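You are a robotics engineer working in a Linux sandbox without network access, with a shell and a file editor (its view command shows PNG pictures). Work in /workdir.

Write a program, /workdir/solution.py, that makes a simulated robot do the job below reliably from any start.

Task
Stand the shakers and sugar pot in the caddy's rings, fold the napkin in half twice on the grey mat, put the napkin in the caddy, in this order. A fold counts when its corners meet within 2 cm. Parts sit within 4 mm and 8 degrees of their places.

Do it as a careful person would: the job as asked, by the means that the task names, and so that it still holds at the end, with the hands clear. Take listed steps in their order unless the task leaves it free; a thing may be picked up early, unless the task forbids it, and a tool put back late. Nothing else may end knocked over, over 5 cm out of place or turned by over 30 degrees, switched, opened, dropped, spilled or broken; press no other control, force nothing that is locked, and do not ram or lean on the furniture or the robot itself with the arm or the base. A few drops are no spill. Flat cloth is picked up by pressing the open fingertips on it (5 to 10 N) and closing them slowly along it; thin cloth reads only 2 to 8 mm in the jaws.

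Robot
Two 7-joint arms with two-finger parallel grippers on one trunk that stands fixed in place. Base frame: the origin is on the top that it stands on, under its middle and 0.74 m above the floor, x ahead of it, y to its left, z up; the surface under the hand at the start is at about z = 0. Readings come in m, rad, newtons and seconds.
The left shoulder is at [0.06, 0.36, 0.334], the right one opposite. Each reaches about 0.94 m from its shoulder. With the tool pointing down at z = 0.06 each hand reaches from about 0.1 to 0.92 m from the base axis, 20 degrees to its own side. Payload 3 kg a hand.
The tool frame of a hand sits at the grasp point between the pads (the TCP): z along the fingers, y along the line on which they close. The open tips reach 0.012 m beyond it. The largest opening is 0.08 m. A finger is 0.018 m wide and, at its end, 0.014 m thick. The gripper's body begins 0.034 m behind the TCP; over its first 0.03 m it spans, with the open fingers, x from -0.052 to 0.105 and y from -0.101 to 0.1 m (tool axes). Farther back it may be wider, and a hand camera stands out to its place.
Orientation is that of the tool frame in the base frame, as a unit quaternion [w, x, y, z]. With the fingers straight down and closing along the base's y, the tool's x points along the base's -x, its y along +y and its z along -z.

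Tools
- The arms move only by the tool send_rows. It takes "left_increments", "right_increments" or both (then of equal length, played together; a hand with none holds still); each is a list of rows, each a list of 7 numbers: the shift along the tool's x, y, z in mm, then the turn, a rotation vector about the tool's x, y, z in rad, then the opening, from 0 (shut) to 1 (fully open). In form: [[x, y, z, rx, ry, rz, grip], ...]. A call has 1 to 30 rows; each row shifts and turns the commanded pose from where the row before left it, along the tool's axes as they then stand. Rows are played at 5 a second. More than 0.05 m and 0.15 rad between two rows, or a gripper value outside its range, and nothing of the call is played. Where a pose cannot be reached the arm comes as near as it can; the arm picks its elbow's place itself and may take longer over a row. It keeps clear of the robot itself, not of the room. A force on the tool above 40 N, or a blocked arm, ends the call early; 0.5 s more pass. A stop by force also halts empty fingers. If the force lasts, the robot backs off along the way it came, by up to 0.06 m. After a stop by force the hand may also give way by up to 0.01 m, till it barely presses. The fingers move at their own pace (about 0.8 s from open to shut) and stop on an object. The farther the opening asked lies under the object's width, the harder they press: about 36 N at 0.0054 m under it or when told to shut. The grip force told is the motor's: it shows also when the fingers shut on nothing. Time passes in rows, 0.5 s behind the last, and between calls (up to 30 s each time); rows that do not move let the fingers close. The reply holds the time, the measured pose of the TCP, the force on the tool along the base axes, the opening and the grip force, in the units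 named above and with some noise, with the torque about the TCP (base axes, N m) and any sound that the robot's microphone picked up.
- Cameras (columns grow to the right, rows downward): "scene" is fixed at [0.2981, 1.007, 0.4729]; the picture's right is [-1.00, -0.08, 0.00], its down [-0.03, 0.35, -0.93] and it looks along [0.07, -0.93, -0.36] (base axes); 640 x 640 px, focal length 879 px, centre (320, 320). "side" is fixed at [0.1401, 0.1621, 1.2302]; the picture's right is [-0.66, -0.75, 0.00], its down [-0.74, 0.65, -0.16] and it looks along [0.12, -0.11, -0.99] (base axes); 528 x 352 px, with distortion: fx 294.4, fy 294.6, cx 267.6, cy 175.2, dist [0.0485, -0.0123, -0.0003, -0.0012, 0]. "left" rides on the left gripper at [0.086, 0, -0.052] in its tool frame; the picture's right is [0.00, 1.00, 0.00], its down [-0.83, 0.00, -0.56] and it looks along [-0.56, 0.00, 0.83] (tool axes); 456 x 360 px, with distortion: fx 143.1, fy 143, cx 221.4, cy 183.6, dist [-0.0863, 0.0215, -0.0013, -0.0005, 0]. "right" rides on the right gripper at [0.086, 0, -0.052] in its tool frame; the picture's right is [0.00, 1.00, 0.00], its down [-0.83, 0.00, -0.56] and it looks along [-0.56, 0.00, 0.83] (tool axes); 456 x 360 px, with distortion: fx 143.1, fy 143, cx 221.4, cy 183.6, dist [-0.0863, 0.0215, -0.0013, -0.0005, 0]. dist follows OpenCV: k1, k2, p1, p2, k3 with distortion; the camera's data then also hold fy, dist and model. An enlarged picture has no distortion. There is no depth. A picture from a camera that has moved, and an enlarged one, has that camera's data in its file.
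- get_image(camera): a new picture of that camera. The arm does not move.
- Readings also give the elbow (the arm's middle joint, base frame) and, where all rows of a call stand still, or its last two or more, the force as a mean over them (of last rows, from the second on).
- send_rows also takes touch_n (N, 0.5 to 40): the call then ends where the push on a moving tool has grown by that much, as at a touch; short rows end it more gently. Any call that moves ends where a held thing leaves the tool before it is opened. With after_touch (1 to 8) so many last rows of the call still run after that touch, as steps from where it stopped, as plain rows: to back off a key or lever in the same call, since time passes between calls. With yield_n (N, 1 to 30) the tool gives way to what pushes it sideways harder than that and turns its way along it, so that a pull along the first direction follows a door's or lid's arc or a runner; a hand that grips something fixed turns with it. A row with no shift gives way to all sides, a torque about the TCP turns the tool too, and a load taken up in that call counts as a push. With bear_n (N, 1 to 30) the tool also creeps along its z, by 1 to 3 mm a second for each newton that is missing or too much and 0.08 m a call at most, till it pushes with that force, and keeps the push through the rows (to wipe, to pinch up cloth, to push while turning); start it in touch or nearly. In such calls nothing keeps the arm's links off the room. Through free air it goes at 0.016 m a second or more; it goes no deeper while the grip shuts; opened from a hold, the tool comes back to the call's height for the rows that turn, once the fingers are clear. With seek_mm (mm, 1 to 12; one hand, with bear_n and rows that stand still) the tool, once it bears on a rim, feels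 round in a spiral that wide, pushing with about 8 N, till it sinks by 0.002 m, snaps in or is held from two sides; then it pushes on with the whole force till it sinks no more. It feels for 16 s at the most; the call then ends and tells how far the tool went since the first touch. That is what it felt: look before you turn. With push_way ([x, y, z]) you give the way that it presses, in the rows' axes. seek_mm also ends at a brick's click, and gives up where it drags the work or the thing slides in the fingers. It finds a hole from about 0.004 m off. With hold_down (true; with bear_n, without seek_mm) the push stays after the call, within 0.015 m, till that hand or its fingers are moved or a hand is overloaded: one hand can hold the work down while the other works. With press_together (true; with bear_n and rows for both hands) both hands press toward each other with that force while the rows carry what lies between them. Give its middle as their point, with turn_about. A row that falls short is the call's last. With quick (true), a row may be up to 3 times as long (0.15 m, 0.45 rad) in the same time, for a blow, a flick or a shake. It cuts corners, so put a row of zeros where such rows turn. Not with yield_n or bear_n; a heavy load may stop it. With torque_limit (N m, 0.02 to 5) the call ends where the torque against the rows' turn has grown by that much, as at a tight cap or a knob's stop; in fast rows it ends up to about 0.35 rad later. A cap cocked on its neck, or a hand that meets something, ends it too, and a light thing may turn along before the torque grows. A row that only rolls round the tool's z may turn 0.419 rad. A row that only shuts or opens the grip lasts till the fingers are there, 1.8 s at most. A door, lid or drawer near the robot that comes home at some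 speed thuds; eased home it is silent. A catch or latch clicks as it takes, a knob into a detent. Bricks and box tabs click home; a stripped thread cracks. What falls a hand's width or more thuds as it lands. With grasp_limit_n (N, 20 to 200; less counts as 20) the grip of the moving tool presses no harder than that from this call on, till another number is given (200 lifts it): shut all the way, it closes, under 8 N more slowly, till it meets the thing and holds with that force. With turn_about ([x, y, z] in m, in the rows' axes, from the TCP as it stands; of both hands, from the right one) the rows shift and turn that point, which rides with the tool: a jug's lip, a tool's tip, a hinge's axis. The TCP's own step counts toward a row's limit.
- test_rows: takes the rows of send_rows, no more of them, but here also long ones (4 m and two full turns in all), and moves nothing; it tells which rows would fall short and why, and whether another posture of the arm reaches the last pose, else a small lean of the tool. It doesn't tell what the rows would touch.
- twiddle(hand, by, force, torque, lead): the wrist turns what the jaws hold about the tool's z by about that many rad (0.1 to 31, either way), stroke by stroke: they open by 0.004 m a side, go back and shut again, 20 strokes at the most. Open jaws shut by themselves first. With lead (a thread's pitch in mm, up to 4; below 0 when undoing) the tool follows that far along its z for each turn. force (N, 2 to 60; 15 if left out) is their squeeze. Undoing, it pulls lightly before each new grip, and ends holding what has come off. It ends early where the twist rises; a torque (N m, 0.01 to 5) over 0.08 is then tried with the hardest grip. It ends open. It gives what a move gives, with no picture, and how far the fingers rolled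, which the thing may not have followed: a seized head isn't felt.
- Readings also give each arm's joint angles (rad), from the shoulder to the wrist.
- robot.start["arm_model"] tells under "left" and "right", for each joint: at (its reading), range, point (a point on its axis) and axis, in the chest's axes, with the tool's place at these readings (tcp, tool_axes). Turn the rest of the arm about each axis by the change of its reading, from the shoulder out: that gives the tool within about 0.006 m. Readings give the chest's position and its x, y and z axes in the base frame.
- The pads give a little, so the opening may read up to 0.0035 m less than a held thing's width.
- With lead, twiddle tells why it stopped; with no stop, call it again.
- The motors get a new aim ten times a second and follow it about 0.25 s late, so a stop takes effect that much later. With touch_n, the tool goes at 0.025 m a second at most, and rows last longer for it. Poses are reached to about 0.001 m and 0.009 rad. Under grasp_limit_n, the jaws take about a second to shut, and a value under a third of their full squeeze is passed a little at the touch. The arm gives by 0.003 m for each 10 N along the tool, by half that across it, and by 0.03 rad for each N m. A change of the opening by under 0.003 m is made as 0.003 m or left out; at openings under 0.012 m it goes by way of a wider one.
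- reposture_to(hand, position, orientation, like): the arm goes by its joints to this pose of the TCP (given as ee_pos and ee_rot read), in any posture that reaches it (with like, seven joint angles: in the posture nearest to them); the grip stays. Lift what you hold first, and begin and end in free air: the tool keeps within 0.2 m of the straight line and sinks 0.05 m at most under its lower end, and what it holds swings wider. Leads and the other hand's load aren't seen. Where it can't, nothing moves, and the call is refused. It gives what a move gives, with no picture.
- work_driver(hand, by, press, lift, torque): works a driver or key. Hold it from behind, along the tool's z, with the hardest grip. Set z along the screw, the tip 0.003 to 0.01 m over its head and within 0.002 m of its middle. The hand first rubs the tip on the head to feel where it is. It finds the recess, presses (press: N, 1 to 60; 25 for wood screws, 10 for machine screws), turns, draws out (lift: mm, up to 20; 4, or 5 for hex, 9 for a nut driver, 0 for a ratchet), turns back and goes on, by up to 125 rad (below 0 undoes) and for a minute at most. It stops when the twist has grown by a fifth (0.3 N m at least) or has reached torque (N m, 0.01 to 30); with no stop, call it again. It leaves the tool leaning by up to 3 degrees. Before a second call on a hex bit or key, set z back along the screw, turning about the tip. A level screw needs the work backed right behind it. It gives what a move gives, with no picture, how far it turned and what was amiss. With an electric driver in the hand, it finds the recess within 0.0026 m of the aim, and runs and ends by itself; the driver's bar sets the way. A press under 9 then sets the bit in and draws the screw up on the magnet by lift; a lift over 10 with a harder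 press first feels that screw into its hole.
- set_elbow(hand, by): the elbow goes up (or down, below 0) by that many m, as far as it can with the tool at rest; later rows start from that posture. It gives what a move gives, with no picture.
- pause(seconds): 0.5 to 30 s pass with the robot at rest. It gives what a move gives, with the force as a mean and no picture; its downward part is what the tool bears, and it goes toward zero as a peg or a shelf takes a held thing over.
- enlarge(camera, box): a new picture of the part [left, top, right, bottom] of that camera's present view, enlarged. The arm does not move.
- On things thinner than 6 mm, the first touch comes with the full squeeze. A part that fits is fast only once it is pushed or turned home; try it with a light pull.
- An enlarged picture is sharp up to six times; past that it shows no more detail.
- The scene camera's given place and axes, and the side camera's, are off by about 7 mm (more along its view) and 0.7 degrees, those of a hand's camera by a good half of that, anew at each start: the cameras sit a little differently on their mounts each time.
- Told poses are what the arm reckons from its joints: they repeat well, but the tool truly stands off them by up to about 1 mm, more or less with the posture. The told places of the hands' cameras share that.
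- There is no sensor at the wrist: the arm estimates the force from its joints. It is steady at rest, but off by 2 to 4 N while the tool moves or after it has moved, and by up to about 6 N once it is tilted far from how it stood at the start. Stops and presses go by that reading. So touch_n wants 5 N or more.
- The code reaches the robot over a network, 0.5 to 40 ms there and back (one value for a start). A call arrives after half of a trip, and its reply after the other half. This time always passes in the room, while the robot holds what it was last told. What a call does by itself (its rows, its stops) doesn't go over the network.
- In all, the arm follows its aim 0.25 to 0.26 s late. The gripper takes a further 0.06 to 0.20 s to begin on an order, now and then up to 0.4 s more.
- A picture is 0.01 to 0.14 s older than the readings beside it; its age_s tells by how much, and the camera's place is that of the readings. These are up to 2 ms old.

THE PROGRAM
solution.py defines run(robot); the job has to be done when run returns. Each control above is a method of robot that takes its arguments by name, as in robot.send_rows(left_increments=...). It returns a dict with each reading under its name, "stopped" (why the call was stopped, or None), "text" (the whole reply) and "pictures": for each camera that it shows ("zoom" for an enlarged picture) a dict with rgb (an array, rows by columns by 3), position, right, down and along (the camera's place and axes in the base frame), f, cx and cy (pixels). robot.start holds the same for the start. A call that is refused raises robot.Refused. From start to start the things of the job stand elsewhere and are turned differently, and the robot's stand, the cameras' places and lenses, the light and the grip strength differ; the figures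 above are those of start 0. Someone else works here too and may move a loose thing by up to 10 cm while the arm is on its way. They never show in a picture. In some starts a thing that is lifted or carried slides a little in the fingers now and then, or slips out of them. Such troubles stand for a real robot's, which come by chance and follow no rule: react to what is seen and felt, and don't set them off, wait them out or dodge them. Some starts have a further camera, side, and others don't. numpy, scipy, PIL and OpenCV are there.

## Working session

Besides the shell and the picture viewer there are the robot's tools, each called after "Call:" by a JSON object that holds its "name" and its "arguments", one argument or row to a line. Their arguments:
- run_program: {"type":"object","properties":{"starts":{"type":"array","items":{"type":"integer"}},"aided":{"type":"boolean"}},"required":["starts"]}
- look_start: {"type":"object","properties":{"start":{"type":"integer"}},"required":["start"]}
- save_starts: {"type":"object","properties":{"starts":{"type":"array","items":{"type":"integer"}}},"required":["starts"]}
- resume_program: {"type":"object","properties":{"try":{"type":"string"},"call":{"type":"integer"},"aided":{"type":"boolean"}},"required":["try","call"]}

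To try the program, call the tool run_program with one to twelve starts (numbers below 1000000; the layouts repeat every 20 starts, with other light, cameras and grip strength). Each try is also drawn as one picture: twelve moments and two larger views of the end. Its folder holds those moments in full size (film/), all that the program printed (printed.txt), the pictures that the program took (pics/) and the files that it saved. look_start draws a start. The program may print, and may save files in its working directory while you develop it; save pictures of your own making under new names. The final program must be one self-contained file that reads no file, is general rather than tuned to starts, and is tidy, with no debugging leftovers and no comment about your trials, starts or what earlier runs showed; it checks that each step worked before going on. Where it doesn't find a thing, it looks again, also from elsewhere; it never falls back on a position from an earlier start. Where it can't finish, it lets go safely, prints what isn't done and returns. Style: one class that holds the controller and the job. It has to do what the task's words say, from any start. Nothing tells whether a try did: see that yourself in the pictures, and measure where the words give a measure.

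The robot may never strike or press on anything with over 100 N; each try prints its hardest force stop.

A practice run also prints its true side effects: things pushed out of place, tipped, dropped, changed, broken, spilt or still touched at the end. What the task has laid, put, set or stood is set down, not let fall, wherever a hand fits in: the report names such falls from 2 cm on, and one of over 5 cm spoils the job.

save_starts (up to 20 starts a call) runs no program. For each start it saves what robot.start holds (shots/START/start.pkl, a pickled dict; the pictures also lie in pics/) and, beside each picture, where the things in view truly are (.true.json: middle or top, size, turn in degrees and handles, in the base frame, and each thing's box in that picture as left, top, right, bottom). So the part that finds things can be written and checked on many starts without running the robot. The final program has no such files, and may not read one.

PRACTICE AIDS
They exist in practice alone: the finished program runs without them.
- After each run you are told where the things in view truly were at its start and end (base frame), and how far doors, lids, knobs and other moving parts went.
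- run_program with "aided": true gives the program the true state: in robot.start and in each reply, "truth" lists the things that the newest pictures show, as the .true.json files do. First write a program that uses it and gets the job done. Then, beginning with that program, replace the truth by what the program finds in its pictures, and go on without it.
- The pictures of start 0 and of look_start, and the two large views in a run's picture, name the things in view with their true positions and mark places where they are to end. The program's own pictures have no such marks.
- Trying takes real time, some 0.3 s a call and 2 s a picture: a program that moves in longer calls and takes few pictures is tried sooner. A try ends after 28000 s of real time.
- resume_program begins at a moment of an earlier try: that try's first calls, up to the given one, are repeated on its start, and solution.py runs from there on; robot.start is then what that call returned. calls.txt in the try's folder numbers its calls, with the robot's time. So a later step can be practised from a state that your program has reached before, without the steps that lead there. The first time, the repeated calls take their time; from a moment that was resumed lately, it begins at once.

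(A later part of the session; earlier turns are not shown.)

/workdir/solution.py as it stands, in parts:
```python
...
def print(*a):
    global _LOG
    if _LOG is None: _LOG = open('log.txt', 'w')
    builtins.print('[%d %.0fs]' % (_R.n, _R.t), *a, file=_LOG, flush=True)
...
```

```bash
cd /workdir && f=runs/119_start0/solution.py; awk '/^NAPKIN =/,/^ROUNDS/' $f | grep -v '^#' | cut -c1-170; awk '/def edge_grip/,/def slide_across/' $f | grep -v '#D' | cut -c1-170
```

```text
NAPKIN = 0.335
Grip = namedtuple("Grip", "place inward along rotation flap margin gap")
MARGIN, FLAP, RUN_UP, STROKE = 0.02, 0.035, 0.021, 0.074
SLIDE_MARGIN, FOLD_MARGIN, DOUBLE_MARGINS, DOUBLE_FLAP, SPINE_FLAP = 0.025, 0.04, (0.022, 0.031), 0.036, 0.04
TIP_HEIGHT, TIP_THICKNESS, PRESS = 0.012, 0.014, {1: 0.002, 2: 0.002, 4: 0.003}
LAYER, SQUASHED = 0.002, 0.0008
LANDINGS = (((0.115, 0.1), (0.085, 0.07), (0.058, 0.043), (0.036, 0.026), (0.026, 0.022), (0.016, 0.019),
             (0.007, 0.015), (0.001, 0.01)),
            ((0.07, 0.112), (0.046, 0.082), (0.028, 0.047), (0.019, 0.026), (0.016, 0.022), (0.008, 0.019),
             (0.004, 0.015), (0.001, 0.01)))
ALLOWANCES = ({"left": (0.018, -0.007), "right": (0.008, 0.003)}, {"left": (0.011, -0.001), "right": (0.008, 0.001)})
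TRAIL, ROUNDS = 0.045, 12



def unit(v):
    v = np.asarray(v, float)
    return v / (np.linalg.norm(v, axis=-1, keepdims=True) + 1e-12)


def length(v):
    return float(np.linalg.norm(v))


def heading(v):
    return float(np.arctan2(v[1], v[0]))


def direction(angle):
    return np.stack([np.cos(angle), np.sin(angle)], -1)


def left_of(v):
    return np.array([-v[1], v[0]])


def wrap(angle):
    return (angle + np.pi) % (2 * np.pi) - np.pi


def at(xy, z):
    """Points of the plane, put at a height."""
    xy = np.asarray(xy, float)[..., :2]
    return np.concatenate([xy, np.broadcast_to(z, xy.shape[:-1])[..., None]], -1)


def pointing_down(yaw=0.0, pitch=0.0):
    """Tool orientation; its back faces yaw (the camera the other way) and the wrist leans back by pitch."""
    return Rotation.from_euler("ZY", [yaw, pitch]) * Rotation.from_matrix(np.diag([-1.0, 1.0, -1.0]))


def leaning(rot, angle, toward):
    """The same tool orientation with the wrist leant toward a level direction."""
    return Rotation.from_rotvec(angle * at(left_of(unit(toward)), 0.0)) * rot


def in_frame(frame, local):
    """Base-frame place of points given in a level frame (x, y, angle)."""
    along = direction(frame[2])
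    local = np.asarray(local, float)
    return frame[:2] + local[..., :1] * along + local[..., 1:] * left_of(along)


def turned(v, angle):
    return in_frame(np.array([0.0, 0.0, angle]), v)


def rectangle(box):
    """Corners, anticlockwise, of (x, y, angle, length, width)."""
    along = direction(box[2])
    signs = np.array([[-1, -1], [1, -1], [1, 1], [-1, 1]]) / 2
    return np.array(box[:2]) + signs[:, :1] * box[3] * along + signs[:, 1:] * box[4] * left_of(along)


def bounding_box(points):
    """Smallest (x, y, angle, length, width) round some points, with the angle nearest to the base's x."""
    centre, size, angle = cv2.minAreaRect(np.float32(points) * 1000)
    quarters = round(angle / 90)
    size = size[::-1] if quarters % 2 else size
    return np.array([centre[0] / 1000, centre[1] / 1000, np.radians(angle - 90 * quarters),
                     size[0] / 1000, size[1] / 1000])



def make_view(picture, mount=np.zeros(6)):
    """A picture with its camera, corrected by the mount's error (shift, turn) in the camera's own axes."""
    axes = np.array([picture["right"], picture["down"], picture["along"]], float).T
    return {"picture": picture, "rgb": np.float32(picture["rgb"]), "f": picture["f"],
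            "centre": np.array([picture["cx"], picture["cy"]]) - 0.5,
            "eye": np.array(picture["position"]) + axes @ mount[:3],
            "axes": axes @ Rotation.from_rotvec(mount[3:]).as_matrix()}


def project(view, points):
    local = (points - view["eye"]) @ view["axes"]
    return view["f"] * local[..., :2] / np.maximum(local[..., 2:], 1e-4) + view["centre"]


def on_plane(view, pixels, z=0.0):
    rays = at((pixels - view["centre"]) / view["f"], 1.0) @ view["axes"].T
    return (view["eye"] + rays * ((z - view["eye"][2]) / rays[..., 2:]))[..., :2]


def sample(image, pixels):
    """The picture's values at any array of pixel places; NaN outside of it."""
    flat = np.float32(np.clip(pixels, -1e4, 1e4)).reshape(-1, 2)
    padded = np.concatenate([flat, np.zeros((-len(flat) % 1024, 2), np.float32)]).reshape(-1, 1024, 2)
    values = cv2.remap(image, padded, None, cv2.INTER_LINEAR, borderMode=cv2.BORDER_CONSTANT,
                       borderValue=(np.nan,) * 4)
    return values.reshape((-1,) + image.shape[2:])[:len(flat)].reshape(pixels.shape[:-1] + image.shape[2:])


def floor_grid(low, high, cell):
    return np.stack(np.meshgrid(np.arange(low[0], high[0], cell), np.arange(low[1], high[1], cell),
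                                indexing="ij"), -1)


def log_colour(view, blur):
    return np.log(cv2.GaussianBlur(view["rgb"], (0, 0), blur) + 6.0)


def largest_blob(mask):
    labels, count = ndimage.label(mask)
    if count == 0:
        return mask
    return labels == 1 + np.argmax(np.bincount(labels.ravel())[1:])


def disc(radius):
    return cv2.getStructuringElement(cv2.MORPH_ELLIPSE, (2 * radius + 1, 2 * radius + 1))


def opened(mask, radius):
    return cv2.morphologyEx(np.uint8(mask), cv2.MORPH_OPEN, disc(radius)) > 0


def closed(mask, radius):
    return cv2.morphologyEx(np.uint8(mask), cv2.MORPH_CLOSE, disc(radius)) > 0


def steps_across(view, image, points, normals, reach, least):
    """Pixels where the image rises most steeply near 3D points along their normals, and which were found."""
    offsets = np.arange(-reach, reach + 1e-6, 0.0005)
    profiles = sample(image, project(view, points[:, None] + offsets[:, None] * normals[:, None]))
    slopes = np.nan_to_num(profiles[:, 4:] - profiles[:, :-4])
    best = np.clip(np.argmax(slopes, 1), 1, slopes.shape[1] - 2)
    before, peak, after = (slopes[np.arange(len(best)), best + k] for k in (-1, 0, 1))
    shift = np.clip((after - before) / (2 * (2 * peak - before - after) + 1e-9), -1, 1)
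    found = (peak > least) & (peak >= np.maximum(before, after))
    return project(view, points + (offsets[best + 2] + 0.0005 * shift)[:, None] * normals), found



def find_mat(view):
    """The big patch that is bluer than the table, as a box; None if there is none."""
    grid = floor_grid((0.0, -0.8), (0.85, 0.3), 0.003)
    colour = sample(log_colour(view, 1.5), project(view, at(grid, 0.0)))
    blue, green = colour[..., 2] - colour[..., 0], colour[..., 1] - (colour[..., 0] + colour[..., 2]) / 2
    plain = (np.abs(blue) < 0.45) & (np.abs(green) < 0.16)
    if plain.sum() < 5000:
        return None
    level = cv2.threshold(np.uint8((blue[plain] + 0.5) * 255), 0, 255, cv2.THRESH_OTSU)[0] / 255 - 0.5
    blob = largest_blob(opened(closed(plain & (blue > level), 2), 12))
    if blob.sum() < 5000:
        return None
    box = bounding_box(grid[blob])
    return box if blob.sum() * 0.003 ** 2 > 0.7 * box[3] * box[4] else None


def fit_mounts(pictures, mat):
    """Fit the mat's box and each hand camera's mount to the mat's edges in (hand, picture) pairs."""
    def mount(x, hand):
        return x[5:11] if hand == "left" else x[11:17]

    def sides(box):
        corners = rectangle(box)
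        edges = np.roll(corners, -1, 0) - corners
        return corners, edges, unit(edges[:, ::-1] * [1, -1])

    def misses(x, seen):
        corners, _, normals = sides(x[:5])
        off = [((on_plane(make_view(picture, mount(x, hand)), pixels) - corners[side]) * normals[side]).sum(1)
               for hand, picture, pixels, side in seen]
        return np.concatenate(off + [x[5:] * np.tile([0.05] * 3 + [0.03] * 3, 2)]) * 1000

    x = np.r_[mat, np.zeros(12)]
    side = np.repeat(np.arange(4), 40)
    part = np.tile(np.linspace(0.04, 0.96, 40), 4)[:, None]
    for reach in (0.03, 0.01, 0.004):
        corners, edges, normals = sides(x[:5])
        seen = []
        for hand, picture in pictures:
            view = make_view(picture, mount(x, hand))
            grey = cv2.GaussianBlur(view["rgb"].mean(2), (0, 0), 0.8)
            pixels, found = steps_across(view, grey, at(corners[side] + part * edges[side], 0.0),
                                         at(normals[side], 0.0), reach, 8.0)
            seen.append((hand, {**picture, "rgb": 0}, pixels[found], side[found]))
        x = least_squares(misses, x, args=(seen,), loss="soft_l1" if reach > 0.02 else "cauchy",
                          f_scale=reach * 120, x_scale=0.003, max_nfev=25).x
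    share = np.sum(np.abs(misses(x, seen)[:-12]) < 1.0) / (len(side) * len(pictures))
    return x[:5], {hand: mount(x, hand) for hand in HANDS}, share



def tints(view, blur=1.0):
    """Log red/green and log green/blue of each pixel, against the picture's neutral grey."""
    colour = log_colour(view, blur)
    ratios = colour[..., :2] - colour[..., 1:]
    grey = (np.abs(ratios).max(2) < 0.25) & (colour[..., 1] > np.median(colour[..., 1]) - 0.2)
    return ratios - (np.median(ratios[grey], 0).astype(np.float32) if grey.sum() > 500 else 0)


def gradients(view, blur):
    colour = log_colour(view, blur)
    return [cv2.Sobel(colour, cv2.CV_32F, dx, 1 - dx, ksize=3) / 8 for dx in (1, 0)]


def edge_strength(view, slopes, points, tangents, shifts, scale):
    """For each level shift of some 3D edge points, how clearly (0 to 1) those in view lie on edges."""
    normals = unit(project(view, points + 0.001 * tangents) - project(view, points))[:, ::-1] * [1, -1]
    pixels = project(view, points + at(shifts, 0.0)[:, None])
    across = sample(slopes[0], pixels) * normals[:, :1] + sample(slopes[1], pixels) * normals[:, 1:]
    size = np.abs(across.mean(2)) + 2 * np.abs(across - across.mean(2, keepdims=True)).mean(2)
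    return np.nansum(size / (size + scale), 1) / np.maximum(np.isfinite(size).sum(1), 0.6 * len(points))


def circle(centre, radius, z, count):
    """Points and tangents of a level circle."""
    angles = np.arange(count) * 2 * np.pi / count
    return at(centre + radius * direction(angles), z), at(direction(angles + np.pi / 2), 0.0)


def caddy_edges(caddy):
    curves = [circle(in_frame(caddy, place), bore + wall, CADDY_TOP, 40)
              for _, place, bore in RINGS for wall in (0.0, RING_WALL)]
    for half in (TRAY_HALF, TRAY_HALF - TRAY_WALL):
        corners = rectangle((*caddy, 2 * half, 2 * half))
        for a, b in zip(corners, np.roll(corners, -1, 0)):
            curves.append((at(np.linspace(a, b, 22)[1:-1], CADDY_TOP), np.tile(at(unit(b - a), 0.0), (20, 1))))
    return [np.concatenate(part) for part in zip(*curves)]


def find_caddy(view):
    """Rough (x, y, angle) of the caddy from its brass frame and ring plate; None if it isn't seen."""
    cell, size = 0.003, 67
    grid = floor_grid((0.0, -0.45), (0.95, 0.7), cell)
    tint = sample(tints(view), project(view, at(grid, 0.018)))
    brass = np.float32((tint[..., 1] > 0.4) & (tint[..., 0] < 0.75))
    local = floor_grid([-size * cell] * 2, [(size + 0.5) * cell] * 2, cell)
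    best = (0.0, None)
    for angle in np.arange(-0.6, 0.61, 0.04):
        x, y = local @ direction(angle), local @ left_of(direction(angle))
        square = np.maximum(np.abs(x), np.abs(y))
        plate = (x < -TRAY_HALF) & (x > -0.175) & (np.abs(y) < 0.1)
        frame = np.abs(square - TRAY_HALF + 0.002) < 0.004
        bare = (square < 0.095) | ((np.abs(square - 0.133) < 0.006) & (x > -0.11))
        model = np.float32(0.6 * frame / frame.sum() + 0.4 * plate / plate.sum() - bare / bare.sum())
        match = cv2.filter2D(brass, -1, model, borderType=cv2.BORDER_CONSTANT)
        where = np.unravel_index(np.argmax(match), match.shape)
        if match[where] > best[0]:
            best = (match[where], np.r_[grid[where], angle])
    return best[1] if best[0] > 0.5 else None


def fit_caddy(view, caddy, reach, turn):
    """The caddy's pose fitted to the rims of its rings and tray, and how well they match."""
    slopes = gradients(view, 0.8)

    def scores(angle, shifts):
        return edge_strength(view, slopes, *caddy_edges(caddy + [0, 0, angle]), shifts, 0.05)

    shifts = floor_grid([-reach] * 2, [reach + 1e-6] * 2, 0.001).reshape(-1, 2)
    angles = np.arange(-turn, turn + 1e-6, 0.008)
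    table = np.array([scores(angle, shifts) for angle in angles])
    row, column = np.unravel_index(np.argmax(table), table.shape)
    start = np.r_[shifts[column], angles[row]]
    fine = minimize(lambda x: -scores(x[2] if turn else 0.0, x[None, :2])[0], start, method="Nelder-Mead",
                    options={"initial_simplex": start + np.r_[[[0, 0, 0]], np.diag([5e-4, 5e-4, 3e-3])],
                             "xatol": 1e-4, "fatol": 1e-3})
    return caddy + fine.x * [1, 1, bool(turn)], -fine.fun


def band_colour(view, kind):
    """How much (0 to 1) each pixel has the colour of the band round such a thing."""
    tint = tints(view, 0.8)
    if kind == "shaker":
        return np.clip(np.minimum(tint[..., 0] - 0.02, 0.06 - 2.0 * tint[..., 1]) / 0.1, 0, 1)
    return np.clip(np.minimum(-tint[..., 0] - 0.1, 0.3 + 2.0 * tint[..., 1]) / 0.15, 0, 1)


def hold_point(thing):
    """Where on its axis a thing is gripped. It stands if its yaw is None, else it lies with its top that way."""
    shape = THINGS[thing.kind]
    return at(thing.place, thing.floor + shape["hold" if thing.yaw is None else "radius"])


def girdle(thing, eye, radius, height, angles):
    """Points and tangents of a circle round a thing's axis, at angles from the side that faces the eye."""
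    axis = UP if thing.yaw is None else at(direction(thing.yaw), 0.0)
    centre = hold_point(thing) + (height - THINGS[thing.kind]["hold"]) * axis
    across = unit(np.cross(axis, eye - centre))
    plane = np.array([np.cross(across, axis), across])
    return centre + radius * direction(angles) @ plane, direction(angles + np.pi / 2) @ plane


def band_match(view, colour, thing, shifts):
    """For each level shift of a thing, how much (0 to 1) its band shows the colour and its surroundings don't."""
    shape = THINGS[thing.kind]

    def mean(radius, heights):
        points = np.concatenate([girdle(thing, view["eye"], radius, z, np.linspace(-1.2, 1.2, 7))[0] for z in heights])
        return np.nan_to_num(sample(colour, project(view, points + at(shifts, 0.0)[:, None]))).mean(1)

    beside = mean(shape["radius"] + 0.03, shape["band"][:1]) + mean(0.008, (THING_TOP - 0.008,))
    return mean(shape["radius"], np.linspace(*shape["band"], 3)) - beside


def thing_edges(view, thing):
    """Points and tangents of the edges that a thing shows to a camera."""
    shape = THINGS[thing.kind]
    around = np.arange(48) * np.pi / 24
    surface = np.concatenate([girdle(thing, view["eye"], r, z, around)[0] for r, z in shape["outline"]])
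    hull = surface[cv2.convexHull(np.float32(project(view, surface)), returnPoints=False)[:, 0]]
    curves = [girdle(thing, view["eye"], r, z, np.linspace(-1.4, 1.4, 20)) for r, z in shape["rims"]]
    for a, b in zip(hull, np.roll(hull, -1, 0)):
        count = max(1, round(length(b - a) / 0.003))
        curves.append((a + (b - a) * (np.arange(count)[:, None] + 0.5) / count, np.tile(unit(b - a), (count, 1))))
    return [np.concatenate(part) for part in zip(*curves)]


def fit_thing(views, thing, reach, yaws=(None,)):
< truncated lines 332-1487 >
...d(r[h+'_ft_force']).tolist(), np.round(r[h+'_ee_pos'],3).tolist(), r[h+'_grip_width'],
            if name != 'test_rows':
                extra = [l for l in r['text'].split('\n') if l and not l.startswith(('left_', 'right_', 'chest', 't:', 'left joints', 'right joints', 'stops so far', 'zoo
                if extra and name not in ('enlarge', 'get_image'): print('   >>', sys._getframe(2).f_code.co_name, ' | '.join(extra)[:230])
            elif 'fall short' in r['text']: print('   test', r['text'][:110])
            for cam, p in r.get('pictures', {}).items():
                j = s.job
                pickle.dump({**p, 'truth': r.get('truth'), 'hand': k.get('camera'), 'mount': j.mount.get(k.get('camera'), np.zeros(6)), 'mat': j.mat, 'caddy': j.caddy,
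                             'poses': {h: (j.position(h), j.rotation(h).as_matrix(), j.width(h)) for h in HANDS}}, open('p%03d.pkl' % s.n, 'wb'))
                print('   pic', k.get('camera'), sys._getframe(2).f_code.co_name, sys._getframe(1).f_code.co_name)
            return r
        return call
def begin(robot, state=None):
    """state: folder of an earlier try, when resuming"""
    P = Proxy(robot)
    if state:
        st = pickle.load(open(state + '/state.pkl', 'rb')); P.start = pickle.load(open(state + '/start.pkl', 'rb'))
    job = CaddyJob(P); P.job = job
    if state:
        job.__dict__.update(st); job.reading = P.pause(seconds=0.5)
        job.opening = {h: (job.width(h) if job.width(h) > 0.008 else 0.0) for h in HANDS}
    pickle.dump({k: v for k, v in P.start.items()}, open('start.pkl', 'wb'))
    return job
def keep(job):
    pickle.dump({k: v for k, v in job.__dict__.items() if k not in ('robot', 'reading', 'opening', 'lens')}, open('state.pkl', 'wb')); print('KEEP')
def guarded(f):
    def run(robot):
        try: f(robot)
        except Exception:
            print(traceback.format_exc()); say('EXC', traceback.format_exc().strip().split('\n')[-1][:110])
    return run
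def trueK(job, tag, look=True):
    T = _R.r.get_image(camera='side' if 'side' in _R.start['pictures'] else 'scene').get('truth') if look else _R.truth
    if look: _R.n += 1
    for t in T or []:
        if t['name'] == 'napkin':
            K = np.array(t['own_corners']); g = [round(length(K[i] - K[j]) * 1000) for i, j in ((0,1),(2,3),(0,3),(1,2),(0,2),(1,3))]
            print('K', tag, (K * 1000).round().astype(int).tolist(), 'open', t['lies_open'], 'top', t['top_z'], 'gaps', g); return K
def skip_things(job):
    job.find_workplace(); job.locate_caddy(); job.filled = {0, 1, 2}
def snap(job, point, half, cam='scene'):
    v = make_view(_R.start['pictures'][cam]); c = project(v, np.array(point, float)); r = v['f'] * half / length(point - v['eye'])
    size = np.array(v['rgb'].shape[1::-1]); box = np.r_[np.clip(c - r, 0, size - 20), np.clip(c + r, 20, size)]
    job.robot.enlarge(camera=cam, box=box.astype(int).tolist())
def between(job): return (job.position('left') + job.position('right')) / 2
def variant(first):
    import os
    return max(int(d[:3]) for d in os.listdir('/workdir/runs') if d[:3].isdigit() and os.path.exists('/workdir/runs/' + d + '/calls.txt')) + 1 - first
def layout(job):
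    import json
    T = [t['centre'][:2] for t in _R.start['truth'] if t['name'] in ('shaker', 'sugar pot')]
    def d(k):
        S = [t['centre'][:2] for f in ('scene', 'left', 'right') for t in json.load(open('/workdir/shots/%d/pics/000_%s.true.json' % (k, f)))['things'] if t['name'] in ('
        return sum(min(length(np.subtract(a, b)) for b in S) for a in T)
    return min(range(20), key=d)
def both(job, tag, grips):
    for hand in grips: job.look(hand, job.position(hand)[:2], 0.06, 0.02)
    trueK(job, tag, False); print('tcp', [job.position(h).tolist() for h in HANDS])
def tr(self, flap, shift, path, pics=False):
    c = quadrangle(self.last); along = unit(c[2] - c[3]); inward = -left_of(along)
    g = Grip((c[2] + c[3]) / 2 + shift * along + flap * inward, inward, along, pointing_down(heading(along)), flap, .08, min(.08, flap + RUN_UP))
    self.park("right"); self.hover({"left": g})
    g = self.pinch({"left": g}, 4)["left"]; self.look("left", self.position("left"), .045, .04); trueK(self, "held", False)
    end = g._replace(place=in_frame(self.caddy, (.002 + shift, .095 - flap)), inward=-left_of(direction(self.caddy[2])), rotation=pointing_down(self.caddy[2]))
    def st(y, z): return waypoint(end._replace(place=in_frame(self.caddy, (.002 + shift, y))), 0, z)
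    self.move({"left": [waypoint(g, -.01, .025), (at((g.place + st(-.19, 0)[0][:2]) / 2, path[0][1]), )]}, .012)
    for y, z in path:
        self.move({"left": [st(y + (.04 - flap) * (y > -.05), z)]}, .012); trueK(self, "y%d" % (y * 1000)); print("w", self.width("left"))
        if pics: snap(self, self.position("left") - [0, .04, .03], .13)
    self.move({"left": [st(.095 - flap, .012), st(.095 - flap, CADDY_FLOOR + .004)]}, .012)
    self.held, self.napkin = [], self.caddy[:2]
    wide = flap + .005
    self.attempt(self.carry, {"left": end}, [(-part * wide / 2, CADDY_FLOOR + 4 * SQUASHED - .002, part * wide) for part in (0, *np.linspace(0, 1, 12), 1)])
    self.move({"left": [(self.position("left") + z * UP,) for z in (0.01, 0.03, 0.1)]}, 0.02)
    self.see_napkin()
def state_of(robot):
    import json
    for s in (114, 115, 116, 117):
        st = pickle.load(open('/workdir/runs/111_start%d/start.pkl' % s, 'rb'))
        t = float([l for l in open('/workdir/runs/111_start%d/log.txt' % s) if 'K seen2' in l][0].split()[1].rstrip('s]'))
        if abs(robot.start['t'] - t) < 3: return '/workdir/runs/111_start%d' % s
LOW = ((-.19, .045), (-.08, .045), (-.02, .04), (.045, .025))
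MIDP = ((-.19, .05), (-.11, .075), (-.02, .075), (.02, .06), (.045, .025))
HIGH = ((-.19, .06), (-.12, .12), (-.05, .125), (-.02, .1), (.02, .06), (.045, .025))
TILT = .0032
_astride = astride
def astride(grip, layers=1, part=1.0, z=0.0):
    if layers < 4: return _astride(grip, layers, part, z)
    return waypoint(grip, -part * grip.gap / 2, TILT / 2 - .0027 + z, part * grip.gap, TILT)
V = [(.0005, .04, 0, LOW), (.0005, .054, 0, LOW), (.0005, .047, -.015, LOW)]
def until(job, folds):
    for _ in range(8):
        job.last = o = job.see_napkin()
        if job.folds == folds: keep(job); return
        if job.folds: is_folded(o, 1); job.fold_again(quadrangle(o))
        else: job.fold_once(o)
STARTS = [0, 2, 3, 4, 5, 6, 7, 8, 9, 10, 11, 13]
@guarded
def run(robot):
    global TILT
    job = begin(robot); v = V[STARTS.index(layout(job)) % len(V)]; print("VAR", v[:3], v[3][2]); TILT = v[0]
    skip_things(job); until(job, 2); is_folded(job.last, 2)
    tr(job, *v[1:])
    def edge_grip(self, hand, corner, way, backs, pitches=(0.0, 0.25, -0.2), margin=MARGIN):
        """A grip beside a corner, on the edge that leaves it anticlockwise (way 1) or clockwise (-1); None if none.

        The back of the hand faces along that edge (back 1) or the other way (-1).
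        """
        along, inward = turned(corner.inward, -way * np.pi / 4), turned(corner.inward, way * np.pi / 4)
        if corner.point[1] < self.on_mat(0.0, self.mat[4] - 0.04)[1]:
            return None
        for pitch in pitches:
            for back in backs:
                grip = Grip(corner.point + margin * along + FLAP * inward, inward, along,
                            pointing_down(heading(back * along), pitch), FLAP, margin, FLAP + RUN_UP)
                position, rotation, opening = astride(grip, z=0.004)
                points = position + rotation.apply(hand_points(opening))
                own, other = (length(position[:2] - self.shoulder[side][:2]) for side in (hand, OTHER[hand]))
                if (own > 0.37 and other > 0.26 and self.reaches(hand, position, rotation)
                        and clearance(points, self.posts(None), self.fence()) > 0.003):
                    return grip
        return None

    def way_to(self, hand, grip):
        """Poses from where the hand is to above a grip; the turning is done a little short of it."""
        position, rotation, opening = astride(grip, z=0.07)
        return [(*pose, opening) for pose in self.route(hand, self.pose(hand), (position - [0.015, 0.0, 0.0], rotation),
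                                                        CLEAR_HEIGHT)]

    def can_pinch(self, grips):
        return self.feasible({hand: self.way_to(hand, grip) + [astride(grip), (at(grip.place, 0.18),)]
                              for hand, grip in grips.items()})

    def hover(self, grips):
        self.move({hand: self.way_to(hand, grip) for hand, grip in grips.items()})

    def aim(self, grips, layers):
        """Hover over grips and fit them to the napkin's edges as the hands see them from there."""
        self.hover(grips)
        aimed = {}
        for hand, grip in grips.items():
            view = self.look(hand, shifted(grip, -grip.flap / 2).place, 0.03 + max(grip.flap, grip.margin))
            z = LAYER * (1 + layers) / 2
            side = edge_offset(view, shifted(grip, -0.008, -grip.margin).place, -grip.along, z)
            inside = max(0.0, 0.012 - grip.margin - (side or 0.0))
            front = edge_offset(view, shifted(grip, -grip.flap, inside).place, -grip.inward, z)
            if front is None or (side is None and grip.margin < FOLD_MARGIN):
                raise RuntimeError("the napkin isn't where it was")
            outside = (view["eye"][:2] - grip.place) @ grip.along < 0
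            aimed[hand] = shifted(grip, -front, -(side or 0.0) * outside)
        return aimed

    def pinch(self, grips, layers=1):
        """Pick up the cloth from above some grips; a hand that misses it tries again farther in."""
        for hand in grips:
            self.bend_wrist(hand)
        for deeper in (0.0, 0.012):
            missing = {hand: shifted(grip, deeper)._replace(flap=grip.flap + deeper, gap=grip.gap + deeper)
                       for hand, grip in grips.items() if not self.holds_cloth(hand)}
            if missing:
                self.close_on(missing, layers)
                grips = {**grips, **missing}
        self.held = list(grips)
        self.check_hold()
        return grips

    def bend_wrist(self, hand):
        """Swing the elbow out if the wrist is nearly straight: like that the arm can't tell how hard it presses."""
        if abs(self.reading[hand + "_joint angles"][5]) < 0.3:
            self.reading = self.robot.set_elbow(hand=hand, by=-0.05)

    def close_on(self, grips, layers):
        """Press the open fingertips down and bring the outer one slowly to the inner one."""
        down, left = [(1.0, z) for z in (0.04, 0.03, 0.02, 0.008, 0.003, 0.0, 0.0, 0.0)], 1.0
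        rows = round(max(grip.gap for grip in grips.values()) / 0.0045)
        for _ in range(3):
            closing = [(part, 0.0) for part in np.linspace(left, 0, 2 + int(rows * left))[1:]]
            if self.attempt(self.move, {hand: [astride(grip, layers, *station) for station in down + closing]
                                        for hand, grip in grips.items()}, grasp_limit_n=200):
                break
            down, left = [], min(1.0, max(self.width(hand) / grip.gap for hand, grip in grips.items()))
        self.opening.update(dict.fromkeys(grips, 0.0))
        self.attempt(self.move, {hand: [(self.position(hand) + z * UP,) for z in (0.006, 0.014)] for hand in grips})

    def holds_cloth(self, hand):
        return self.opening[hand] == 0 and self.width(hand) > 0.0006

    def check_hold(self):
        if not all(self.holds_cloth(hand) for hand in self.held):
            raise RuntimeError("the napkin isn't in the fingers")

    def carry(self, grips, stations, step=0.015):
        """Take the hands through stations, each the arguments of a waypoint relative to their grips."""
        self.move({hand: [waypoint(grip, *station) for station in stations] for hand, grip in grips.items()}, step)
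        self.check_hold()

    def drop_edge(self, grips, layers):
        """Set the held edge down at the grips, on top of some layers, let it go, smooth it and lift the hands."""
        floor = LAYER * layers
        self.carry(grips, ((0.0, floor + 0.007), (0.0, floor + 0.002)))
        self.held = []
        self.carry(grips, [(0.005, floor + 0.002, 0.01), *[(0.011, floor + 0.003, 0.026)] * 2,
                           (0.011, floor + 0.035, 0.026)], 0.02)
        self.smooth({hand: shifted(grip, grip.flap) for hand, grip in grips.items()}, layers)
        self.lift_hands(grips)
        for hand, grip in sorted(grips.items(), reverse=True):
            if grip.margin > 0.03:
                self.smooth_corner(hand, grip, layers)

    def smooth_corner(self, hand, grip, layers):
        """Stroke out the corner beside the place of a grip."""
        outward = unit(grip.inward - grip.along)
        yaw = yaw_of(grip.rotation) + wrap(heading(outward) - heading(grip.inward))
        corner = grip._replace(place=shifted(grip, grip.flap, -grip.margin).place, inward=outward,
                               rotation=pointing_down(yaw))
        if hand == "left":
            self.park("right")
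        above = waypoint(corner, -STROKE, 0.08)
        self.move({hand: [(at(above[0], 0.14), corner.rotation), above]})
        self.bend_wrist(hand)
        self.smooth({hand: corner}, layers)
        self.lift_hands([hand])

    def smooth(self, grips, layers):
        """Pin the cloth with one fingertip, a stroke short of the grips, and stroke it out to them with the other."""
        down = [(-STROKE, LAYER * layers + z, 0.0) for z in (0.035, 0.035, 0.02, 0.008, 0.003)]
        stroke = [(opening / 2 - STROKE, SQUASHED * layers + 0.00025, opening, 0.0055)
                  for opening in (0.0, *np.linspace(0.0, FULL_OPENING, 12), FULL_OPENING)]
        self.attempt(self.carry, grips, down + stroke, 0.02)

    def lay_edge(self, grips):
        """Make the next fold: bring the held edge down on the free one in an arc, and leave it there."""
        layers = 2 * 2 ** self.folds
        grips = {hand: shifted(grip, *ALLOWANCES[self.folds][hand]) for hand, grip in grips.items()}
        self.carry(grips, [(-short, LAYER * layers + z) for short, z in LANDINGS[self.folds]])
        self.folds += 1
        self.drop_edge(grips, layers)

    def lift_hands(self, hands):
        """Lift hands from the cloth; the left one backs out from under the right arm as it rises."""
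        ways = {"left": ((0.0, 0.0, 0.035), (0.0, 0.02, 0.06), (0.0, 0.13, 0.17)),
                "right": ((0.0, 0.0, 0.035), (0.0, 0.0, 0.08), (-0.02, 0.0, 0.2))}
        self.move({hand: [(at(self.position(hand)[:2] + (x, y), max(z, self.position(hand)[2])),)
                          for x, y, z in ways[hand]] for hand in hands})

    # ------------------------------------------------------------ spreading the napkin

    def novelty(self, point):
        return -0.35 * sum(length(point - place) < 0.04 for place in self.tried)

    def slide_across(self, corners):
```

```bash
cd /workdir && cat > fn.py <<'EOF'
# fn.py file names : print these functions (first definition), without dev lines
import sys,ast
src=open(sys.argv[1]).read(); L=src.split('\n'); seen=set()
for n in sorted((n for n in ast.walk(ast.parse(src)) if isinstance(n,ast.FunctionDef)),key=lambda n:n.lineno):
    if n.name in sys.argv[2:] and n.name not in seen:
        seen.add(n.name); print('\n'.join(l for l in L[n.lineno-1:n.end_lineno] if not l.endswith('#D') and '"""' not in l))
EOF
python3 fn.py runs/119_start0/solution.py astride lay_out fold_flat fold_once fold_again is_flat far_edge_grips corner_pair; echo ======; python3 fn.py solution.py is_flat is_askew far_edge_grips hang over_edge back_to_back
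```

```text
def is_flat(corners, share):
    points = np.array([corner.point for corner in sorted(corners, key=lambda c: c.index) if corner.merit > 0.4])
    return share > 0.92 and len(points) == 4 and sides_of(points).min() > NAPKIN - 0.02
def far_edge_grips(corners):
    left = corners[1] + corners[3] - corners[0]
    ends = (left + (corners[2] - left) * [0.4, 1.0], corners[1])
    along = unit(ends[1] - ends[0])
    inward = -left_of(along)
    return back_to_back({hand: Grip(end + way * margin * along + DOUBLE_FLAP * inward, inward, way * along, None,
                                    DOUBLE_FLAP, margin, DOUBLE_FLAP + RUN_UP)
                         for hand, end, way, margin in zip(HANDS, ends, (1, -1), DOUBLE_MARGINS)})
def astride(grip, layers=1, part=1.0, z=0.0):
    step = SQUASHED * layers
    return waypoint(grip, -part * grip.gap / 2, 0.6 * step - PRESS[layers] + z, part * grip.gap, step)
    def corner_pair(self, corners, rim, flat):
        pairs = []
        for first in corners:
            for second in corners:
                span = length(second.point - first.point)
                way = 1 if (second.index - first.index) % rim < rim / 2 else -1
                if 0.21 < span < NAPKIN + 0.035 and unit(second.point - first.point) @ unit([1.0, -1.0]) > -0.35:
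                    margin = FOLD_MARGIN if flat else MARGIN
                    apart = np.interp(span - 2 * margin, (0.194, 0.254), (0.2, 0.0))
                    grips = {"left": self.edge_grip("left", first, way, (1,), (-apart, 0.0, 0.25), margin),
                             "right": self.edge_grip("right", second, -way, (-1,), (apart, 0.25, -0.2), margin)}
                    merit = sum(corner.merit + self.novelty(corner.point) * (not flat) for corner in (first, second))
                    if all(grips.values()):
                        pairs.append((merit + 3 * min(span, NAPKIN) + (second.point - first.point)[0] / span,
                                      [first.point, second.point], grips))
        pairs.sort(key=lambda pair: -pair[0])
        return next((pair[1:] for pair in pairs if self.can_pinch(pair[-1])), None)
    def lay_out(self, grips, span):
        end = self.lane_end() + 0.02
        self.swing([(self.lane(far, 0.44), z, span, lean) for far, z, lean in
                    ((0.0, 0.35, 0.35), (0.03, 0.315, 0.35), (0.11, 0.27, 0.35), (0.24, 0.12, 0.15),
                     (end - 0.025, 0.05, 0.0))], 0.03)
        self.napkin = self.lane(0.2, 0.44)
        grips = {hand: shifted(grip, 0.025) for hand, grip in self.as_held(grips).items()}
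        self.tried = [shifted(grip, grip.flap, -grip.margin).place for grip in grips.values()]
        self.drop_edge(grips, 1)
    def fold_flat(self, grips):

        Returns False, with the edge still held, if the free corners don't lie well.
        far, span = self.lane_end(), length(self.span()) * direction(self.mat[2])
        self.swing([((self.position("left") + self.position("right"))[:2] / 2, 0.06, self.span(), None)]
                   + [(self.lane(far - back, 0.39), z, span, 0.0)
                      for back, z in ((0.27, 0.125), (0.305, 0.125), (0.26, 0.125), (0.235, 0.12))], 0.02)
        middle = self.lane(far - 0.075, 0.39)
        target = self.corners_near([middle + side * unit(span) * NAPKIN / 2 for side in (-1, 1)], 0.06, 0.11)
        if any(corner is None for corner in target) or length(target[1] - target[0]) < 0.92 * NAPKIN:
            return False
        self.napkin = np.mean(target, 0) + NAPKIN / 4 * left_of(unit(span))
        self.lay_edge(over_edge(self.as_held(grips), target))
        return True
    def fold_once(self, outline):
        corners = corners_of(outline)
        share = area_of(outline) / NAPKIN ** 2
        flat = is_flat(corners, share)
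        pair = self.corner_pair(corners, len(outline), flat) if share > 0.33 else None
        if pair is None:
            return self.slide_across(corners)
        points, grips = pair
        self.stretched = not self.stretched and share > 0.6 and length(points[1] - points[0]) < NAPKIN - 0.025
        if self.stretched:
            return self.stretch(grips)
        self.tried += points
        if flat and grips["left"].inward[1] < -0.8:
            grips = self.pinch(self.aim(grips, 1))
            if self.fold_flat(grips):
                return
        else:
            self.hover(grips)
            grips = self.pinch(grips)
        self.lay_out(grips, self.hang(grips))
    def fold_again(self, corners):
        grips = self.pinch(back_to_back(self.aim(far_edge_grips(corners), 2)), 2)
        right = grips["right"]
        top = right.place[0] - min(self.fence() - 0.11, 0.6)
        self.carry(grips, ((0.0, 0.02), (top, 0.19), (top + 0.02, 0.125), (top + 0.04, 0.115)))
        expected = corners[0] - ((corners[0] - right.place) @ right.inward - top - 0.2) * right.inward
        outline = self.cloth_in(self.look("right", expected, 0.11), 0.005)
        corner = None if outline is None else corner_toward(outline, right.inward - right.along)
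        if corner is None or length(corner - expected) > 0.07:
            raise RuntimeError("the near end of the napkin doesn't lie well")
        shift = corner - shifted(right, right.flap, -right.margin).place
        self.napkin = corner + NAPKIN / 4 * (right.along - right.inward)
        self.lay_edge({hand: grip._replace(place=grip.place + shift) for hand, grip in grips.items()})
======
def is_flat(corners, share):
    points = np.array([corner.point for corner in sorted(corners, key=lambda c: c.index) if corner.merit > 0.4])
    if share < 0.92 or len(points) != 4:
        return False
    slack = NAPKIN - sides_of(points).reshape(2, 2).min(0)
    return slack.min() < 0.02 and slack.max() < 0.04
def is_askew(outline):
    near_right, far_right, far_left, near_left = quadrangle(outline)
    return length(far_left - near_right) > length(far_right - near_left) + 0.008
def back_to_back(grips):
    pitch = np.interp(length(grips["right"].place - grips["left"].place), (0.1, 0.16), (0.36, 0.2))
    return {hand: grip._replace(rotation=pointing_down(heading(grip.along), -pitch - more))
            for (hand, grip), more in zip(grips.items(), (0.02, -0.02))}
def far_edge_grips(corners):
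    left = corners[1] + corners[3] - corners[0]
    ends = (left + (corners[2] - left) * [0.4, 1.0], corners[1])
    along = unit(ends[1] - ends[0])
    inward = -left_of(along)
    return back_to_back({hand: Grip(end + way * margin * along + DOUBLE_FLAP * inward, inward, way * along, None,
                                    DOUBLE_FLAP, margin, DOUBLE_FLAP + RUN_UP)
                         for hand, end, way, margin in zip(HANDS, ends, (1, -1), DOUBLE_MARGINS)})
def over_edge(grips, ends):
    along, (left, right) = unit(ends[1] - ends[0]), grips.values()
    span = min(length(right.place - left.place), length(ends[1] - ends[0]) - left.margin - right.margin)
    middle = np.mean(ends, 0) + (left.margin - right.margin) / 2 * along
    return {hand: grip._replace(place=middle + way * span / 2 * along + grip.flap * left_of(along),
                                inward=-left_of(along), along=-way * along,
                                rotation=Rotation.from_euler("z", heading(-way * along) - heading(grip.along)) * grip.rotation)
            for (hand, grip), way in zip(grips.items(), (-1, 1))}
    def hang(self, grips):
        across, start = direction(self.mat[2]), self.lane(0.02, 0.412)
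        span, full = grips["right"].place - grips["left"].place, NAPKIN - sum(grip.margin for grip in grips.values())
        middle, width = grips["left"].place + span / 2, min(length(span), full - 0.009) - 0.003
        aside = middle + [0.0, max(0.0, start[1] - 0.07 - grips["left"].place[1])]
        self.swing([(middle, max(0.05, self.position("left")[2]), span, None), (aside, 0.17, span, 0.15),
                    ((aside + start) / 2, 0.28, width * unit(unit(span) + across), 0.4),
                    (start, 0.37, width * across, 0.4)], 0.035)
        for _ in range(2):
            if length(self.span()) < full - 0.008:
                self.swing([(start, 0.37, (full + 0.016) * across, None)], touch_n=5)
        return (length(self.span()) - 0.004) * across
```

```bash
cd /workdir && cp -r src src_direct
python3 fn.py runs/119_start0/solution.py hang corners_near over_edge back_to_back stretch swing > /tmp/a.txt; python3 fn.py solution.py hang corners_near over_edge back_to_back stretch swing > /tmp/b.txt; diff /tmp/a.txt /tmp/b.txt | cut -c1-170; python3 fn.py runs/119_start0/solution.py slide_across > /tmp/a.txt; python3 fn.py solution.py slide_across > /tmp/b.txt; diff /tmp/a.txt /tmp/b.txt | cut -c1-170; grep -n "creased\|squared\|self.turns\|TURNS" src/*.py | cut -c1-150
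```

```text
16c16
<         pressed = SQUASHED - PRESS[1] / 2
---
>         pressed = SQUASHED - 0.001
40c40
<         self.swing([(middle, 0.05, span, None), (aside, 0.17, span, 0.15),
---
>         self.swing([(middle, max(0.05, self.position("left")[2]), span, None), (aside, 0.17, span, 0.15),
54c54
<             found.append(best.point if best and best.merit > 0.2 else None)
---
>             found.append(best if best and best.merit > 0.2 else None)
src/05_const.py:70:ROUNDS, TURNS, NUDGES = 16, 4, 6
src/60_ctrl.py:16:        self.folds = self.turns = 0
src/60_ctrl.py:18:        self.stretched = self.creased = self.squared = False
src/80_napkin.py:299:        self.napkin, self.turns = self.lane(0.2, ahead), self.turns + 1
src/80_napkin.py:325:        far, least = self.lane_end(), NAPKIN * (0.96 if self.turns < TURNS else 0.85)
src/80_napkin.py:362:        ready = not 0 < self.turns < TURNS or (flat and not is_askew(outline))
src/80_napkin.py:363:        print("ready", ready, self.turns, flat, is_askew(outline))  #D
src/80_napkin.py:386:        self.creased = True
src/80_napkin.py:517:                    if self.squared:
src/80_napkin.py:519:                    self.squared = True
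src/80_napkin.py:523:                    self.folds, self.creased = 0, False
src/80_napkin.py:527:                elif not self.creased:
```

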